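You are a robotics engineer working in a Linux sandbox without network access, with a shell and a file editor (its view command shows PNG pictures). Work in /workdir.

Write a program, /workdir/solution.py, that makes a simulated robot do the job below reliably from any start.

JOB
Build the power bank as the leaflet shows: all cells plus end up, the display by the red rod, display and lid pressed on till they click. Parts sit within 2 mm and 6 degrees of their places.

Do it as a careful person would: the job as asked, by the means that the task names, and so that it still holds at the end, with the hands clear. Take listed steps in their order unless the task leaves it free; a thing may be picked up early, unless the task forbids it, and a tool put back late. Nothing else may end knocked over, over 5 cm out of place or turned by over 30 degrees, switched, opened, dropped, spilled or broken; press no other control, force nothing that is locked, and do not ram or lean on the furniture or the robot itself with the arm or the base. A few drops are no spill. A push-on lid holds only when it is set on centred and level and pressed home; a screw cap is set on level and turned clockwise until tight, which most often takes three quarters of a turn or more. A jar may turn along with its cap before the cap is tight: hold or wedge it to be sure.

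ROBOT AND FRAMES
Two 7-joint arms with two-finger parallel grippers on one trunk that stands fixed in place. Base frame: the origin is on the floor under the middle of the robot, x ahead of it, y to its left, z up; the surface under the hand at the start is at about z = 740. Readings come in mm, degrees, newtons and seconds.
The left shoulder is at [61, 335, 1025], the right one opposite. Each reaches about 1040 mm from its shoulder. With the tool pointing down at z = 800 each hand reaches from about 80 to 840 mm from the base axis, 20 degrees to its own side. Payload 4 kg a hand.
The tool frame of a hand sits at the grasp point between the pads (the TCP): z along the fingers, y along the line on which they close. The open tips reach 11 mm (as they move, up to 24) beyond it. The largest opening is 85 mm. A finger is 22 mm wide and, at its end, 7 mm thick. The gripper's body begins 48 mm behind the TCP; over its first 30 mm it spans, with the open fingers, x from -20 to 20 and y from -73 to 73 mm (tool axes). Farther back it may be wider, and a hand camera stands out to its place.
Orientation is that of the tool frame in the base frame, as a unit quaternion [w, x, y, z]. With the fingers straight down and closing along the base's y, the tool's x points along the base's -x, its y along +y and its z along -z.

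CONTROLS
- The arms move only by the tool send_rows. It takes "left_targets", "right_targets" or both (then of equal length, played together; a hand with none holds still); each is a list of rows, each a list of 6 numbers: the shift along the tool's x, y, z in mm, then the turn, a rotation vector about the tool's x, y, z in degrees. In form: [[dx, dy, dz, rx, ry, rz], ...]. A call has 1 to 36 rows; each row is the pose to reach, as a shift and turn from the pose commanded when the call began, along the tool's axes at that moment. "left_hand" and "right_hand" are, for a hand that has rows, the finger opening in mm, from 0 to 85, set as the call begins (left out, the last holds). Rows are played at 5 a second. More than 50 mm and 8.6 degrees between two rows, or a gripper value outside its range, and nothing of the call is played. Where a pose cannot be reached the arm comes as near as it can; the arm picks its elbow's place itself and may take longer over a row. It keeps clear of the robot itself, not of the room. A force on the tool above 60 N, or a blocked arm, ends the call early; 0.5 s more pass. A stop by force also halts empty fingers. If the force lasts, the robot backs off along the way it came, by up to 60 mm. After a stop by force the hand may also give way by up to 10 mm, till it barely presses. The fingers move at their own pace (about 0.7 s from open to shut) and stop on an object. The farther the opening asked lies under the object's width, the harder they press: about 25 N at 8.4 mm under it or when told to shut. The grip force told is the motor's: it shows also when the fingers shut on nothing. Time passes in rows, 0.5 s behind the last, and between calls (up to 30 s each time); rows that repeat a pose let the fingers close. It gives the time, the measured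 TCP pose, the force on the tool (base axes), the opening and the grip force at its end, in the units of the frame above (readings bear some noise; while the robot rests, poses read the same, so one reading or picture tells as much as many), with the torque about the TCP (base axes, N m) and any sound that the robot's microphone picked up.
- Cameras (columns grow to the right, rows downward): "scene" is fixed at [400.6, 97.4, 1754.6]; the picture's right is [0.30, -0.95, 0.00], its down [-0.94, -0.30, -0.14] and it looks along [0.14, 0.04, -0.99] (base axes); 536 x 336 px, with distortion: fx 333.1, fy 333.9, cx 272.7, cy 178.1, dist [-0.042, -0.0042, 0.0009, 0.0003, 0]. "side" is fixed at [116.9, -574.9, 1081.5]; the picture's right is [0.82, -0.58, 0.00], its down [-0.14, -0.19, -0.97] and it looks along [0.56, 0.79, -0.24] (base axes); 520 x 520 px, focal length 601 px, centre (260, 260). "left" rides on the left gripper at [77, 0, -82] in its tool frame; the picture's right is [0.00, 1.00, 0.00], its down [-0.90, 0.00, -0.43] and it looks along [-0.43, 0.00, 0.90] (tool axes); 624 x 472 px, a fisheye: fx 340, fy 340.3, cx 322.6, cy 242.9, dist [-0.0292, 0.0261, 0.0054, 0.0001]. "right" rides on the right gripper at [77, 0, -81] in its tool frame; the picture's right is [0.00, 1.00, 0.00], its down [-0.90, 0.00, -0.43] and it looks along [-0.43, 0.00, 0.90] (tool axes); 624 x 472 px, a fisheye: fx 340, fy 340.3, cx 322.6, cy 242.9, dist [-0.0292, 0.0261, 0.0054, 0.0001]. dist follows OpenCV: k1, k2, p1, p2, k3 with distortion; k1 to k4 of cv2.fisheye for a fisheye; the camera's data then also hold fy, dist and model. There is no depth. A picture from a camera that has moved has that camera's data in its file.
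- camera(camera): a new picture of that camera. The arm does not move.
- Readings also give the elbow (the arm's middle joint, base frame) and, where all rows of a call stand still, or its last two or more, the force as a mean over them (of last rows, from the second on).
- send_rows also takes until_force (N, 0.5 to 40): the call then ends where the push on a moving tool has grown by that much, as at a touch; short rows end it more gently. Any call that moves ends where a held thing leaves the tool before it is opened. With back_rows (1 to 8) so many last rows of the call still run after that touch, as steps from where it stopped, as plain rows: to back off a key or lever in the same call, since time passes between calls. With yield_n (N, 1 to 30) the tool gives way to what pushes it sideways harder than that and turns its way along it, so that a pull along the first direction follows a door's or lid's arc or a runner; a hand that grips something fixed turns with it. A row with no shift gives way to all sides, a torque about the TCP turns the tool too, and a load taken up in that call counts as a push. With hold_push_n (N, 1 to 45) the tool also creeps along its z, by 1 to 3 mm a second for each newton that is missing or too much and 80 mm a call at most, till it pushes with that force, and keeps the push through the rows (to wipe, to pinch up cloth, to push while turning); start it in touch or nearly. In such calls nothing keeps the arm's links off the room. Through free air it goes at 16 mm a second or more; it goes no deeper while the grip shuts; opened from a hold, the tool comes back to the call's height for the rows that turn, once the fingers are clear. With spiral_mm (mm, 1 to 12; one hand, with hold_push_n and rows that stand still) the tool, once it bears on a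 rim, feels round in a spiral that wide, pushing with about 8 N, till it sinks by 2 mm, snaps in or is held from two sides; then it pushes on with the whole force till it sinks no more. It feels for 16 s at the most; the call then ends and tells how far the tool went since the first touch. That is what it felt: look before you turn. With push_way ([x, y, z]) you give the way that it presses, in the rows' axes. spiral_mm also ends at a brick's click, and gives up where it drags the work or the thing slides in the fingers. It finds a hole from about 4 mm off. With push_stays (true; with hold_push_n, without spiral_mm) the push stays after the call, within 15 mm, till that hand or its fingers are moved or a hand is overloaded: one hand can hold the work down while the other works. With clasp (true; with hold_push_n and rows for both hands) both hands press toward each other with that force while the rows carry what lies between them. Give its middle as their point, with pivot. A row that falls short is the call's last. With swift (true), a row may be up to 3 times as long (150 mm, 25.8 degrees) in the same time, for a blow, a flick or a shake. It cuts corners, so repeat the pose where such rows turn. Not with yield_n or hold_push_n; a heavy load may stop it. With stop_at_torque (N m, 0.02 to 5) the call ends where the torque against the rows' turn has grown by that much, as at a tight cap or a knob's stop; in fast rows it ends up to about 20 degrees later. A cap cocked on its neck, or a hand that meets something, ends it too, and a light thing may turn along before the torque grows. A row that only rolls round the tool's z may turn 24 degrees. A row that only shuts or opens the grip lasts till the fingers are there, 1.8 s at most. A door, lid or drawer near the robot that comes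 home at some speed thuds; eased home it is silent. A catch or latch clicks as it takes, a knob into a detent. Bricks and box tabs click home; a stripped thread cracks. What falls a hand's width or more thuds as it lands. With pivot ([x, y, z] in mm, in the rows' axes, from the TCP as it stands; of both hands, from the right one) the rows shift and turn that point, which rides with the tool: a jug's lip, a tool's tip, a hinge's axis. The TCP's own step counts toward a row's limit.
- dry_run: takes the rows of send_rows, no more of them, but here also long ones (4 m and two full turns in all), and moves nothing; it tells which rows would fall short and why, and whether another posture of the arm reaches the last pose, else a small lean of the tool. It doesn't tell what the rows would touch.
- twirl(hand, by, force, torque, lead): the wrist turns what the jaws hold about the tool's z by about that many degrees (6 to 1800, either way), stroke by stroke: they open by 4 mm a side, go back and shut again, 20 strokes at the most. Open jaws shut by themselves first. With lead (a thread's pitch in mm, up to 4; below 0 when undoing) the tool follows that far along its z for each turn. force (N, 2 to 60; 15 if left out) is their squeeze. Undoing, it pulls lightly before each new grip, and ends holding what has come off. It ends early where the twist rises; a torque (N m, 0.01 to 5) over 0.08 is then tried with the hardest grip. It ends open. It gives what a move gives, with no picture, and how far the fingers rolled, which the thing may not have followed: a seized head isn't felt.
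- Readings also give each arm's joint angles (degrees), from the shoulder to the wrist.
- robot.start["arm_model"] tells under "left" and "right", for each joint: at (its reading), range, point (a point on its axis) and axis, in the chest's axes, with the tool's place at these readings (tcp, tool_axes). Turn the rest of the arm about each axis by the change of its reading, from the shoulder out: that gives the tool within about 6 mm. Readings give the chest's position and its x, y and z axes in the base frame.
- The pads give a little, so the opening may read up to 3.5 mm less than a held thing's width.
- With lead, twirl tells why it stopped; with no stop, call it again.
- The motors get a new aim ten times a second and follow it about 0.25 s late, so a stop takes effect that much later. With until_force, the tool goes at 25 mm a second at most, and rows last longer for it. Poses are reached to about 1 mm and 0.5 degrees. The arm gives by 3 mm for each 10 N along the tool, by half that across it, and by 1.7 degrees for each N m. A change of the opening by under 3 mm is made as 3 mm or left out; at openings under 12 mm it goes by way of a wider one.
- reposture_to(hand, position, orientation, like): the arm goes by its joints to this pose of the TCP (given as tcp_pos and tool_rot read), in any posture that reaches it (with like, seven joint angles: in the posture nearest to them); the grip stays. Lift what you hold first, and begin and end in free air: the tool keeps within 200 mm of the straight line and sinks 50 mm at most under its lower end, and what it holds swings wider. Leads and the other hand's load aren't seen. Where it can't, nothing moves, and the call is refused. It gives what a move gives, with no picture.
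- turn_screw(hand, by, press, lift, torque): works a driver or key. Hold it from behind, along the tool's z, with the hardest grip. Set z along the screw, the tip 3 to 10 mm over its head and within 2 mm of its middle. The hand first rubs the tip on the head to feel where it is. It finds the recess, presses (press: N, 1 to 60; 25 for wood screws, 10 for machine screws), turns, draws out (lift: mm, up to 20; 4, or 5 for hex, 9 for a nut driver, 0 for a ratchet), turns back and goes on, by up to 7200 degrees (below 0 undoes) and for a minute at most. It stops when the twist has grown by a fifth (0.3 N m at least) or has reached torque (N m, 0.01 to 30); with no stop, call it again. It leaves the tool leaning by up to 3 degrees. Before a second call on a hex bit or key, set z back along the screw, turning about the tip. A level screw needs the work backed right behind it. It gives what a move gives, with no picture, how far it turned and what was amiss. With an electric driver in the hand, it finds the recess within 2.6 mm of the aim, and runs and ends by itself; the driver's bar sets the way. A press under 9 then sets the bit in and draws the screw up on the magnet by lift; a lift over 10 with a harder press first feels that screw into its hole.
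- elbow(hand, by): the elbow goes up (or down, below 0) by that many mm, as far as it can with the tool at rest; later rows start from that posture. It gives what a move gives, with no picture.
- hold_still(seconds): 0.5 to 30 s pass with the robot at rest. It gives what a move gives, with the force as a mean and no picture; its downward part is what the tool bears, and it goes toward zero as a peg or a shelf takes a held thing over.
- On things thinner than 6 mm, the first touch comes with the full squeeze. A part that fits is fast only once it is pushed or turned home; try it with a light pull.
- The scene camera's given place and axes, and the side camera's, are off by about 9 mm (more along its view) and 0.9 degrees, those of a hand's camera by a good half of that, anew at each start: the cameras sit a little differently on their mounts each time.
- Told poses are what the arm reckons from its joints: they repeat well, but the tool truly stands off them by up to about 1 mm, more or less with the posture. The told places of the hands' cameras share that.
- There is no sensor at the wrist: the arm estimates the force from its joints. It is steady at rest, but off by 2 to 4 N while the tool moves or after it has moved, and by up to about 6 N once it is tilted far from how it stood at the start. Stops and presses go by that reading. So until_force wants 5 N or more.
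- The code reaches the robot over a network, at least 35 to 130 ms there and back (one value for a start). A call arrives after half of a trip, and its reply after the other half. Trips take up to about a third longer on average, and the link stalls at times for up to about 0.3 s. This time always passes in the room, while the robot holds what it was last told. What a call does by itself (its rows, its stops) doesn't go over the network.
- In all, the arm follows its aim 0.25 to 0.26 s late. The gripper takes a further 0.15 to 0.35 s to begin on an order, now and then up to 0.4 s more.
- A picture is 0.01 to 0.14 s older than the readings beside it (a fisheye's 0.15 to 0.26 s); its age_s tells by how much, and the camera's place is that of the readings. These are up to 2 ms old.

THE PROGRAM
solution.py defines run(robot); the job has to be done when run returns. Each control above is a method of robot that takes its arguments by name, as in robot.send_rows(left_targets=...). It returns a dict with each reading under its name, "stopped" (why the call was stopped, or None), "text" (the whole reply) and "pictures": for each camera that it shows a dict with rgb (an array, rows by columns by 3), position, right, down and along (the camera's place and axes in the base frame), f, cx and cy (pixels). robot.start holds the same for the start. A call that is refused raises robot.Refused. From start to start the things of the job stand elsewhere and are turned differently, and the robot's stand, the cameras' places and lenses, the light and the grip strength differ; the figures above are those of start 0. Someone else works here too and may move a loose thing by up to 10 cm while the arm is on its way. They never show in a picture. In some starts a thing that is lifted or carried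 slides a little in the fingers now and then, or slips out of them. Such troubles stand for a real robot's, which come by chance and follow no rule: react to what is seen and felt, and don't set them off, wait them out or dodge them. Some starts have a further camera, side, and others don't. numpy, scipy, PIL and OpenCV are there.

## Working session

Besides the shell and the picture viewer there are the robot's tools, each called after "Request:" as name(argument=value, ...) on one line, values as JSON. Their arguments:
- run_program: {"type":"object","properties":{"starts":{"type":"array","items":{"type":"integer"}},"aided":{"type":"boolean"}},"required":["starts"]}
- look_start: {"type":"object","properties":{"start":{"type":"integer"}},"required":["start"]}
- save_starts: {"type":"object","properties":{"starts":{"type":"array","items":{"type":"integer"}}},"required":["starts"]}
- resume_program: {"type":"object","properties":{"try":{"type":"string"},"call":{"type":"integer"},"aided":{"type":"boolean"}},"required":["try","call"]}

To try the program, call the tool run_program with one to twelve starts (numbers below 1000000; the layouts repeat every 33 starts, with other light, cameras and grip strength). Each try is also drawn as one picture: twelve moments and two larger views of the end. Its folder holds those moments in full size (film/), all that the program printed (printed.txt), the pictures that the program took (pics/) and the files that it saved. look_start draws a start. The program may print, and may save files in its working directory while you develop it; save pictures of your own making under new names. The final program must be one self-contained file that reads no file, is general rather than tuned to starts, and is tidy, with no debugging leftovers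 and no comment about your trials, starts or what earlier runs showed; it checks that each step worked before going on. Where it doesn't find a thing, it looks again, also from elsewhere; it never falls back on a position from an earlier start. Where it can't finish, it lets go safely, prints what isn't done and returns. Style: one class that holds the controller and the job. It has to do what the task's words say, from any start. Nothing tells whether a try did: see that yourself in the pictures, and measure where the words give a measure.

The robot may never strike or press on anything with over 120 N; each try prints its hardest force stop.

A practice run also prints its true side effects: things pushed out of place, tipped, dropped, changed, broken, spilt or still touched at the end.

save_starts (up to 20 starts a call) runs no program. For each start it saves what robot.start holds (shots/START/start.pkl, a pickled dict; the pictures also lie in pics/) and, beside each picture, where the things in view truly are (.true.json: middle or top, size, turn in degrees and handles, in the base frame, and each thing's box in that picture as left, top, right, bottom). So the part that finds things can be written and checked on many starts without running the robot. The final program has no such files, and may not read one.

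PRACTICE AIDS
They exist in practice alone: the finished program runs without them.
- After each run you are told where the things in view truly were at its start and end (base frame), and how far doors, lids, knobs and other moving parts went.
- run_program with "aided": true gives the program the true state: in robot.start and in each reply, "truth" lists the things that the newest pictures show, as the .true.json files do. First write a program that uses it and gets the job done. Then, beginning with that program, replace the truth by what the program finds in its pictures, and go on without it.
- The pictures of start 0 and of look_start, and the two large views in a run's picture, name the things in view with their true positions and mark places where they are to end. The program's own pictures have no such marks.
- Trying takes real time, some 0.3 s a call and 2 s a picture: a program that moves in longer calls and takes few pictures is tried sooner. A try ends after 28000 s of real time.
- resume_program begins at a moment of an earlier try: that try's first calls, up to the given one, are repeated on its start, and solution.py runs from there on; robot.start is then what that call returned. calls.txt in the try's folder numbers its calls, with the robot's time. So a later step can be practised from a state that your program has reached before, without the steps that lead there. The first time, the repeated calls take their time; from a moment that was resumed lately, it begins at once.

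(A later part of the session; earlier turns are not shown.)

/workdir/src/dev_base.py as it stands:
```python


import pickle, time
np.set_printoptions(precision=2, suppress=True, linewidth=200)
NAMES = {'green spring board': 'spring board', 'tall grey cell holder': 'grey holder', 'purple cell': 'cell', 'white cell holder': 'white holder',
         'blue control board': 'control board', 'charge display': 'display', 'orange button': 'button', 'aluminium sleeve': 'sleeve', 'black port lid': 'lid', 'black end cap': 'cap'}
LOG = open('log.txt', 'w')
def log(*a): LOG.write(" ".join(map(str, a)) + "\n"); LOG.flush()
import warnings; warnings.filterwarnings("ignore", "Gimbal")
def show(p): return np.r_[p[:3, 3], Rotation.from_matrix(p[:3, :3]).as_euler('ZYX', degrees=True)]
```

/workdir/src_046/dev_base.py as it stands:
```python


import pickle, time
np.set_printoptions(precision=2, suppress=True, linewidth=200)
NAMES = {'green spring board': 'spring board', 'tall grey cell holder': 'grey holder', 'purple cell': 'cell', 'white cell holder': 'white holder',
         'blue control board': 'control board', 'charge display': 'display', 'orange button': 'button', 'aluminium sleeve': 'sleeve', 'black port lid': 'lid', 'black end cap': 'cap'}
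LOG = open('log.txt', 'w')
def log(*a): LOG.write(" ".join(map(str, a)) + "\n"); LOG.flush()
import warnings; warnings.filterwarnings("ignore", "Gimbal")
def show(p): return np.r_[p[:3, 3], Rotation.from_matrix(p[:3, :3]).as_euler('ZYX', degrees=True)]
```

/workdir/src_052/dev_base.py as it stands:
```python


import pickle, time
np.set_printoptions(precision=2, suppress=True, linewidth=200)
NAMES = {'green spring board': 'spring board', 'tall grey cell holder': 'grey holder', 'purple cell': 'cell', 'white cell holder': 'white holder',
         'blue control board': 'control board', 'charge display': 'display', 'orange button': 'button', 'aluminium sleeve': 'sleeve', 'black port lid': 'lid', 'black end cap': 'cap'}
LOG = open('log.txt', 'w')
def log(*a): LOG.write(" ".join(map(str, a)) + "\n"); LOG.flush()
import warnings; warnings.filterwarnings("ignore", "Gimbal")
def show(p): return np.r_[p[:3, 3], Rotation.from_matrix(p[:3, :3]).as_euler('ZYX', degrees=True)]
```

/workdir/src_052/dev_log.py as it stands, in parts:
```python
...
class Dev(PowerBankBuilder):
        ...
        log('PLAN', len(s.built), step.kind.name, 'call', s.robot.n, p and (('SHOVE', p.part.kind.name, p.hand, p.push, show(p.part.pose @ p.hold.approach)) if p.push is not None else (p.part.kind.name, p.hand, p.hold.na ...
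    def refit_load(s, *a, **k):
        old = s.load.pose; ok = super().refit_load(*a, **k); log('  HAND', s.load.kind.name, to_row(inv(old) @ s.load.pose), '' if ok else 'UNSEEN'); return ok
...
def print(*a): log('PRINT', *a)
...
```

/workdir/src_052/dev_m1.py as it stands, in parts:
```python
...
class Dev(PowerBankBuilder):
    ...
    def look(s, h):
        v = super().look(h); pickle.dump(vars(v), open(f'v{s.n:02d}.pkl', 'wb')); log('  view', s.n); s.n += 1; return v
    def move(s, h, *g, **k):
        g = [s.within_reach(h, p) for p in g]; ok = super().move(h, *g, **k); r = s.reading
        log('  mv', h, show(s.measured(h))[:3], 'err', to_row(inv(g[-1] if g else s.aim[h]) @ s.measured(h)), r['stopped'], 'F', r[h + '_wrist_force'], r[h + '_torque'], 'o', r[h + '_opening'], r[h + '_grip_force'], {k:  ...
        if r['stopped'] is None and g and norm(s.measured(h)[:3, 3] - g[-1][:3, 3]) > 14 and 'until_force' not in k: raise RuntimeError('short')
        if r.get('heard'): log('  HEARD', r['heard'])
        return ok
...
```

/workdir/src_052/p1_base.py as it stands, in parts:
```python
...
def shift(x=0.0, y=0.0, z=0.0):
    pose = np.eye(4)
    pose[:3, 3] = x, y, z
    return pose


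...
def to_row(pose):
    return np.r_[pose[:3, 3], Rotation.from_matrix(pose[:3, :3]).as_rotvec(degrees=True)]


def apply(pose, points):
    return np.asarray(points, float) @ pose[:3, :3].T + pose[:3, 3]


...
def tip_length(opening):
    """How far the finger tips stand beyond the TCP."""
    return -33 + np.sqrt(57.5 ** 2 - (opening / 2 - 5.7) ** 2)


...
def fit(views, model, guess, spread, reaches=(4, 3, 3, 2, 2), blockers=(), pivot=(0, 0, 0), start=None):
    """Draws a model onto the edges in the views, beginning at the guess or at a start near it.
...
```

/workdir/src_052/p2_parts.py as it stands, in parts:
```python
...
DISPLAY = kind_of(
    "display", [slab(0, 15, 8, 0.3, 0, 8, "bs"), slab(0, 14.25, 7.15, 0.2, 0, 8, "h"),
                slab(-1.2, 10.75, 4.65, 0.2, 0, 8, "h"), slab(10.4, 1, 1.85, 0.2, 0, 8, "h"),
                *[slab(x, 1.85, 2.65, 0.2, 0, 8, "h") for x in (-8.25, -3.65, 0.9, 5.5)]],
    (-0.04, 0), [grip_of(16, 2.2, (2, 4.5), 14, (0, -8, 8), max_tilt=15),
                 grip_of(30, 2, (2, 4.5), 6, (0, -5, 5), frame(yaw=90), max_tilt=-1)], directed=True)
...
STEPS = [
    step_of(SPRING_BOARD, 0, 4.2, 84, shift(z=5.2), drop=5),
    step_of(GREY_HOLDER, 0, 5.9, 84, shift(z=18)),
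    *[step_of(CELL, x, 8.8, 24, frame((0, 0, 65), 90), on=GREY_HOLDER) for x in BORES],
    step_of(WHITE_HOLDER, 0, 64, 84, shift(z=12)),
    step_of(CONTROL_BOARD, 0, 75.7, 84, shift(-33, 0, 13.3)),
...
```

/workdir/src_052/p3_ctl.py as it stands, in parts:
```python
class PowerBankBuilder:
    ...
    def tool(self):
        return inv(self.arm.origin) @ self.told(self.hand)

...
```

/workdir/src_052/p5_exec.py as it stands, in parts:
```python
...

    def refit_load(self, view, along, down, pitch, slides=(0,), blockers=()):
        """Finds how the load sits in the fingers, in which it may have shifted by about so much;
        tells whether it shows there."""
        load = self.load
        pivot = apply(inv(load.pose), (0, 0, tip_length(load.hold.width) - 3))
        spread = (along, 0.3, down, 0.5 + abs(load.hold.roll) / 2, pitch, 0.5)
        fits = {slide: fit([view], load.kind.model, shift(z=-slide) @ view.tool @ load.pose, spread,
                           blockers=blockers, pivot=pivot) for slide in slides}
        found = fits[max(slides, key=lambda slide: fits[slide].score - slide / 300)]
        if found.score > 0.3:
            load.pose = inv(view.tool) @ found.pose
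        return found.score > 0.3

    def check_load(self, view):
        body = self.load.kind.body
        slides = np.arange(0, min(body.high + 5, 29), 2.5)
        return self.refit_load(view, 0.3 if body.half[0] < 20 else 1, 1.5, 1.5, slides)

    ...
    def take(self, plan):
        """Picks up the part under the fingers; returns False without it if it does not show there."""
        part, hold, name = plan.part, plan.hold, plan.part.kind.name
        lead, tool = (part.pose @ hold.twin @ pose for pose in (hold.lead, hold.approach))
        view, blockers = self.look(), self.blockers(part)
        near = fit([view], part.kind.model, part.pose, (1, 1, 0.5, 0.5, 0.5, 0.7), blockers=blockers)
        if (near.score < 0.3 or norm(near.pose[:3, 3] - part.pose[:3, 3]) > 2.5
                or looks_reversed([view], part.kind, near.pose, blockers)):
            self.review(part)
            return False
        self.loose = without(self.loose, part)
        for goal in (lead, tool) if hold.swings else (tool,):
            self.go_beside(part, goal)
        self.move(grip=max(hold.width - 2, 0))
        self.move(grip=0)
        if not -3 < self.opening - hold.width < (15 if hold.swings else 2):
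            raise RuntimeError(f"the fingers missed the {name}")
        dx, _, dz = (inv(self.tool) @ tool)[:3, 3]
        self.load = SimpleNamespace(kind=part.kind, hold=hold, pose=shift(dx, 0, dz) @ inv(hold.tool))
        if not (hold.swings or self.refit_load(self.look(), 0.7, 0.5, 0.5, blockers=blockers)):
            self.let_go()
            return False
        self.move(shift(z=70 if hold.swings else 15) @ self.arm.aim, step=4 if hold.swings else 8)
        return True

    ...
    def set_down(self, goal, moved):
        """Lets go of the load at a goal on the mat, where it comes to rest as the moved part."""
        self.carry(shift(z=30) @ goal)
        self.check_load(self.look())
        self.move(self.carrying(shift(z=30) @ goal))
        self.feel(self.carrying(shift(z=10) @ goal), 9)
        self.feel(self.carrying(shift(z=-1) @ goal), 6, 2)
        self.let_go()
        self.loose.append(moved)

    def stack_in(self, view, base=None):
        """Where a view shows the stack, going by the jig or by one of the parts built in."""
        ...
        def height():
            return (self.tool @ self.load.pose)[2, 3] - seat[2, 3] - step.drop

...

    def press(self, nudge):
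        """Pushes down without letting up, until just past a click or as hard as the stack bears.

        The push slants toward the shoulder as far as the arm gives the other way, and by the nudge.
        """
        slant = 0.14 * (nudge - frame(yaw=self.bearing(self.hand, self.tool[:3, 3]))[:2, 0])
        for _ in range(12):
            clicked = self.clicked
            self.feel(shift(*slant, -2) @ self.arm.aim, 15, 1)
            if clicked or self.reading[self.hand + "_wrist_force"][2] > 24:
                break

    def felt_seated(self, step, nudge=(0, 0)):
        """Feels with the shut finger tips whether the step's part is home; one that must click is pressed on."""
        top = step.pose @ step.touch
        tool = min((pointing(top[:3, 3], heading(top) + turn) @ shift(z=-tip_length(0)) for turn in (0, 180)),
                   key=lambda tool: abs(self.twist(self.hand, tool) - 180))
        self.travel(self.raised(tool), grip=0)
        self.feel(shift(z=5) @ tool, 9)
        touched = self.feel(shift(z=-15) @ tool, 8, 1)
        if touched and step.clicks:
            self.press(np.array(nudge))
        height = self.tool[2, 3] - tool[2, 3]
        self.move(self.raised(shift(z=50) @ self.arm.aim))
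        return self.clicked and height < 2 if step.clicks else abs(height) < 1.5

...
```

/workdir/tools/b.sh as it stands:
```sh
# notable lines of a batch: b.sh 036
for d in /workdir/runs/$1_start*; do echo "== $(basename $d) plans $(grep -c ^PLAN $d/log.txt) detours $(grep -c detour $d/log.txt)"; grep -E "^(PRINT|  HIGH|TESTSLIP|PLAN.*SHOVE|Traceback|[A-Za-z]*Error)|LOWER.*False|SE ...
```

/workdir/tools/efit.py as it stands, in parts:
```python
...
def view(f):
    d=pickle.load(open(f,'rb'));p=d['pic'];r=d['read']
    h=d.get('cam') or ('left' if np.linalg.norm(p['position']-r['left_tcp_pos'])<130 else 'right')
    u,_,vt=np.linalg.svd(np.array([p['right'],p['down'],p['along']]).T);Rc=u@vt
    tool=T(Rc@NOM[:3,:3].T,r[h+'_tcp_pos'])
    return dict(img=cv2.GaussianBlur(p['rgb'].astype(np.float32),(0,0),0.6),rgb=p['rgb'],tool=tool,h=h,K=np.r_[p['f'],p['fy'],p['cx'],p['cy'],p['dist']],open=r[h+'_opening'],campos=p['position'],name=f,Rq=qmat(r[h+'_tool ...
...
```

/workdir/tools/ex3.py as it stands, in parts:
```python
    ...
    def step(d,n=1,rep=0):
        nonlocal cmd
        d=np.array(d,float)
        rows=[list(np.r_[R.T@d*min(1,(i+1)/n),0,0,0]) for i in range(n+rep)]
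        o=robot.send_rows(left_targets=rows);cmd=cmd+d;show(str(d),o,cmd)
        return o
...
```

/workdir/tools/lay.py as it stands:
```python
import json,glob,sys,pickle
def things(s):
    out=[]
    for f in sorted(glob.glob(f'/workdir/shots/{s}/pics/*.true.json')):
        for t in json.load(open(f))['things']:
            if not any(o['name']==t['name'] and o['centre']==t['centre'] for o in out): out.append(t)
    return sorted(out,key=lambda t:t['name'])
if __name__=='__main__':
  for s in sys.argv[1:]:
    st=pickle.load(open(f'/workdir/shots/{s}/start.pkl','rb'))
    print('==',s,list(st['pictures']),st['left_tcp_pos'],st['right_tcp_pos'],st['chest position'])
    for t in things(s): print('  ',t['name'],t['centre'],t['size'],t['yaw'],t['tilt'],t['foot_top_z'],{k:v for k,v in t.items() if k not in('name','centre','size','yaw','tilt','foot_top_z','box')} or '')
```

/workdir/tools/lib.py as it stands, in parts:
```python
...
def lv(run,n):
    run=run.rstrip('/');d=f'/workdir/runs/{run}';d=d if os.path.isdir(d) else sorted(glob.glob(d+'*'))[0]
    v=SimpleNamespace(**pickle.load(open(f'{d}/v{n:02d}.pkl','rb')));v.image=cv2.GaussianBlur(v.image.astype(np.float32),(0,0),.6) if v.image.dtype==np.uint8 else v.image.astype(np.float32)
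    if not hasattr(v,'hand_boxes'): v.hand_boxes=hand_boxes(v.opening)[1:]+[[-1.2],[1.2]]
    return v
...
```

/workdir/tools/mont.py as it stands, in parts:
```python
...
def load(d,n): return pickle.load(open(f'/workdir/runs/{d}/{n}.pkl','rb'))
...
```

```bash
cd /workdir; cut -c1-170 runs/053_start488/log.txt
```

```text
  mv l call 1 t 690 [ 41.68   1.03 108.81   0.11] e [ 0.05 -0.13 -1.9 ] 15   F [-0.6, 0.0, 8.2] o 16.1  load None
  mv l call 2 t 691 [ 41.78   1.23 108.71   0.11] e [ 0.19 -0.46 -3.8 ] 15   F [-1.5, 0.3, 11.0] o 16.1  load None
  mv l call 3 t 692 [ 41.78   1.53 108.61   0.11] e [ 0.24 -0.9  -5.7 ] 15   F [-2.8, 1.5, 12.6] o 16.1  load None
  mv l call 4 t 694 [ 41.88   1.13 108.41   0.11] e [ 0.38 -0.63 -7.5 ] 15   F [-2.3, 1.8, 15.4] o 16.1  load None
  mv l call 5 t 695 [ 42.28   1.73 107.51   0.11] e [ 0.83 -1.36 -8.6 ] 15   F [-2.7, 3.5, 16.2] o 16.1 snap load None
  mv l call 6 t 696 [ 42.68   1.93 107.41   0.11] e [  1.27  -1.7  -10.5 ] 15   F [-3.2, 3.7, 17.7] o 16.1  load None
clicked True
  mv l call 7 t 697 [ 42.68   1.73 107.91   0.11] e [-0.   0.2 -0.5]    F [-1.7, 1.7, 4.2] o 16.1  load None
  mv l call 8 t 698 [ 42.78   1.83 107.91   0.11] e [ 0.1 -0.1  0. ]    F [-1.8, 1.7, 4.2] o 16.1  load None
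  view 0 t 699
  mv l call 11 t 701 [ 42.78   2.23 108.01   0.11] e [ 0.1 -0.5 -0.1]    F [0.6, 0.7, -0.6] o 25.9  load None
  mv l call 12 t 702 [ 42.88   2.23 131.31   0.11] e [ 0.2  -0.49  1.6 ]    F [1.5, 1.2, -1.4] o 25.9  load None
  mv l call 13 t 703 [ 43.38   1.33 156.11   0.11] e [0.63 0.57 1.26]    F [0.0, -1.0, -0.9] o 25.9  load None
  mv l call 14 t 706 [ 43.38   1.33 155.91   0.11] e [0.47 0.43 1.14]    F [0.0, -1.0, -0.9] o 85.2  load None
  view 1 t 707
  SEATED display True
True
```

```bash
cd /workdir/tools; export OMP_NUM_THREADS=1 OPENBLAS_NUM_THREADS=1; cat > t_hop.py <<'E'
from lib import *
import collections
KIND={s.kind.name:s.kind for s in STEPS}
cnt=collections.Counter()
def refit(v,kind,pose,width,spread,shifts):
    pivot=apply(inv(pose),(0,0,tip_length(width)-3))
    return [fit([v],kind.model,shift(*s)@v.tool@pose,spread,pivot=pivot) for s in shifts]
for d in sorted(sum([glob.glob(f'/workdir/runs/{r}_start*') for r in sys.argv[1:]],[])):
    run=os.path.basename(d);N=len(glob.glob(d+'/v*.pkl'));prev=None
    meta=[pickle.load(open(f'{d}/v{n:02d}.pkl','rb'))['load'] for n in range(N)]
    for n in range(1,N-1):
        if meta[n] and not meta[n-1] and meta[n+1] and meta[n][0] not in ('cell','sleeve'):
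            v,w=lv(run,n),lv(run,n+1);kind=KIND[v.load[0]];cnt[kind.name]+=1
            F=refit(v,kind,v.load[1],v.opening,(.7,.3,.5,.5,.5,.5),np.outer((0,-1,1),v.tool[:3,0]))
            b=max(F,key=lambda f:f.score);dd=to_row(inv(F[0].pose)@b.pose)
            if b.score>F[0].score+.02 and norm(dd[:3])>.4:
                out=[]
                for f in (F[0],b):
                    p=inv(v.tool)@f.pose;sl=np.arange(0,8,2.5)
                    G=refit(w,kind,p,v.opening,(.3 if kind.body.half[0]<20 else 1,.3,1.5,.5,1.5,.5),np.outer(sl,(0,0,-1)))
                    g=max(zip(G,sl),key=lambda t:t[0].score-t[1]/300)[0]
                    out.append((round(f.score,2),round(g.score,2),to_row(inv(w.tool@p)@g.pose)[[0,2]].round(1).tolist()))
                print(run,n,kind.name,dd[:3].round(1),str(out).replace('np.float64',''),flush=True)
print(cnt)
E
(python3 t_hop.py 046 040 > /tmp/h1.txt & python3 t_hop.py 047 052 > /tmp/h2.txt; wait); cat /tmp/h1.txt /tmp/h2.txt
```

```text
040_start400 80 display [-1.3 -0.   0.2] [((0.43), (0.63), [-0.2, -3.9]), ((0.59), (0.63), [0.1, 0.3])]
040_start422 76 display [-0.5  0.  -0.4] [((0.45), (0.49), [-0.0, -0.1]), ((0.49), (0.55), [-0.1, -0.4])]
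040_start425 79 control board [-0.  -0.   0.5] [((0.8), (0.85), [0.1, 0.3]), ((0.83), (0.85), [0.1, -0.1])]
040_start426 79 button [ 0.4 -0.  -0.2] [((0.55), (0.67), [0.0, 0.2]), ((0.58), (0.72), [0.0, 0.0])]
040_start428 91 button [0.6 0.  0.4] [((0.54), (0.58), [0.0, 0.0]), ((0.63), (0.57), [0.0, -0.5])]
046_start463 89 button [ 0.4 -0.  -0.3] [((0.49), (0.76), [0.0, 0.1]), ((0.52), (0.78), [0.0, -0.1])]
046_start464 79 display [-1.4  0.1 -0. ] [((0.39), (0.61), [0.0, -1.3]), ((0.6), (0.64), [0.0, 0.3])]
046_start468 75 button [ 0.5 -0.  -0.4] [((0.45), (0.65), [0.1, 0.5]), ((0.52), (0.78), [0.1, -0.1])]
046_start469 76 display [ 0.3  0.  -0.3] [((0.56), (0.62), [0.0, -0.0]), ((0.58), (0.65), [0.0, -0.1])]
046_start470 88 control board [-0.  -0.   0.5] [((0.82), (0.87), [0.0, 0.2]), ((0.86), (0.87), [0.1, -0.3])]
Counter({'display': 35, 'grey holder': 25, 'control board': 25, 'spring board': 24, 'button': 23, 'white holder': 22, 'lid': 21})
047_start474 80 control board [-0.8  0.1  0.4] [((0.69), (0.77), [-0.5, 0.1]), ((0.73), (0.77), [0.0, -0.1])]
047_start474 93 button [-0.4  0.   0.3] [((0.58), (0.71), [-0.0, -0.0]), ((0.61), (0.7), [0.0, 0.1])]
047_start479 116 button [-0.3  0.   0.3] [((0.51), (0.77), [0.3, -0.3]), ((0.53), (0.74), [0.3, -0.2])]
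047_start482 86 button [-0.3 -0.   0.3] [((0.45), (0.64), [0.1, -1.9]), ((0.49), (0.6), [-0.1, -1.3])]
047_start485 75 button [ 0.4  0.  -0.2] [((0.44), (0.82), [-0.0, -0.1]), ((0.47), (0.8), [0.1, -0.6])]
052_start487 86 display [ 1.4 -0.1 -0.3] [((0.38), (0.56), [-0.0, -3.0]), ((0.55), (0.52), [0.0, -0.9])]
052_start492 106 display [ 0.4  0.  -0.2] [((0.48), (0.55), [0.1, 0.2]), ((0.52), (0.57), [0.0, 0.0])]
052_start492 110 button [ 0.6 -0.1 -0.1] [((0.49), (0.62), [0.0, 0.2]), ((0.57), (0.67), [0.0, -0.4])]
052_start493 101 button [ 0.3 -0.  -0.3] [((0.58), (0.57), [0.0, 0.0]), ((0.62), (0.62), [0.0, -0.0])]
052_start497 98 button [-0.3 -0.   0.3] [((0.5), (0.7), [0.2, -0.3]), ((0.54), (0.67), [0.2, -0.2])]
Counter({'display': 37, 'control board': 27, 'button': 27, 'grey holder': 25, 'spring board': 24, 'white holder': 24, 'lid': 23})
```

```bash
cd /workdir; cat > /tmp/e2.py <<'E'
import sys; sys.path.insert(0,'/workdir/tools'); from ed import *
rep('''    def refit_load(self, view, along, down, pitch, slides=(0,), blockers=()):
        """Finds how the load sits in the fingers, in which it may have shifted by about so much;
        tells whether it shows there."""
''','''    def refit_load(self, view, along, down, pitch, shifts, blockers=()):
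        """Finds how the load sits in the fingers, by about so much off one of the shifts, the likeliest first;
        tells whether it shows there."""
''')
rep('''        fits = {slide: fit([view], load.kind.model, shift(z=-slide) @ view.tool @ load.pose, spread,
                           blockers=blockers, pivot=pivot) for slide in slides}
        found = fits[max(slides, key=lambda slide: fits[slide].score - slide / 300)]
''','''        fits = [fit([view], load.kind.model, shift(*way) @ view.tool @ load.pose, spread,
                    blockers=blockers, pivot=pivot) for way in shifts]
        found = fits[np.argmax([other.score - rank / 120 for rank, other in enumerate(fits)])]
''')
rep('''        slides = np.arange(0, min(body.high + 5, 29), 2.5)
''','''        slides = np.outer(np.arange(0, min(body.high + 5, 29), 2.5), (0, 0, -1))
''')
rep('''        if not (hold.swings or self.refit_load(self.look(), 0.7, 0.5, 0.5, blockers=blockers)):
''','''        if not (hold.swings or self.refit_load(self.look(), 0.7, 0.5, 0.5, np.outer((0, -1, 1), tool[:3, 0]), blockers)):
''')
rep('''                self.check_load(self.look())
            return height() <= 2
''','''                self.check_load(self.look())
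            if height() > 2 or step.kind is not DISPLAY:
                return height() <= 2
            # The display would fall off the tips of its pins, so it is held until it clicks.
            self.press()
            self.move(self.tool)
            return self.clicked
''')
rep('''    def press(self, nudge):''','''    def press(self, nudge=(0, 0)):''')
rep('''            self.press(np.array(nudge))''','''            self.press(nudge)''')
E
python3 /tmp/e2.py; awk 'length>120{print FILENAME": "FNR": "$0}' src/p*.py; grep -n "slant = " src/p5_exec.py
```

```text
src/p5_exec.py: 100:         if not (hold.swings or self.refit_load(self.look(), 0.7, 0.5, 0.5, np.outer((0, -1, 1), tool[:3, 0]), blockers)):
229:        slant = 0.14 * (nudge - frame(yaw=self.bearing(self.hand, self.tool[:3, 3]))[:2, 0])
```

```bash
cd /workdir; cat > /tmp/e3.py <<'E'
import sys; sys.path.insert(0,'/workdir/tools'); from ed import *
rep('''        if not (hold.swings or self.refit_load(self.look(), 0.7, 0.5, 0.5, np.outer((0, -1, 1), tool[:3, 0]), blockers)):
''','''        hops = np.outer((0, -1, 1), tool[:3, 0])
        if not (hold.swings or self.refit_load(self.look(), 0.7, 0.5, 0.5, hops, blockers)):
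''')
E
python3 /tmp/e3.py; sed -i 's/    def refit_load(s, \*a, \*\*k):/    def refit_load(s, *a, **k):/' src/dev_base.py src/dev_log.py; bash tools/mk.sh; cp -r src src_054; grep -n "refit_load" src/*.py
```

```text
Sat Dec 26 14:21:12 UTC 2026
src/dev_log.py:42:    def refit_load(s, *a, **k):
src/dev_log.py:43:        old = s.load.pose; ok = super().refit_load(*a, **k); log('  HAND', s.load.kind.name, to_row(inv(old) @ s.load.pose), '' if ok else 'UNSEEN'); return ok
src/p5_exec.py:30:    def refit_load(self, view, along, down, pitch, shifts, blockers=()):
src/p5_exec.py:46:        return self.refit_load(view, 0.3 if body.half[0] < 20 else 1, 1.5, 1.5, slides)
src/p5_exec.py:101:        if not (hold.swings or self.refit_load(self.look(), 0.7, 0.5, 0.5, hops, blockers)):
```

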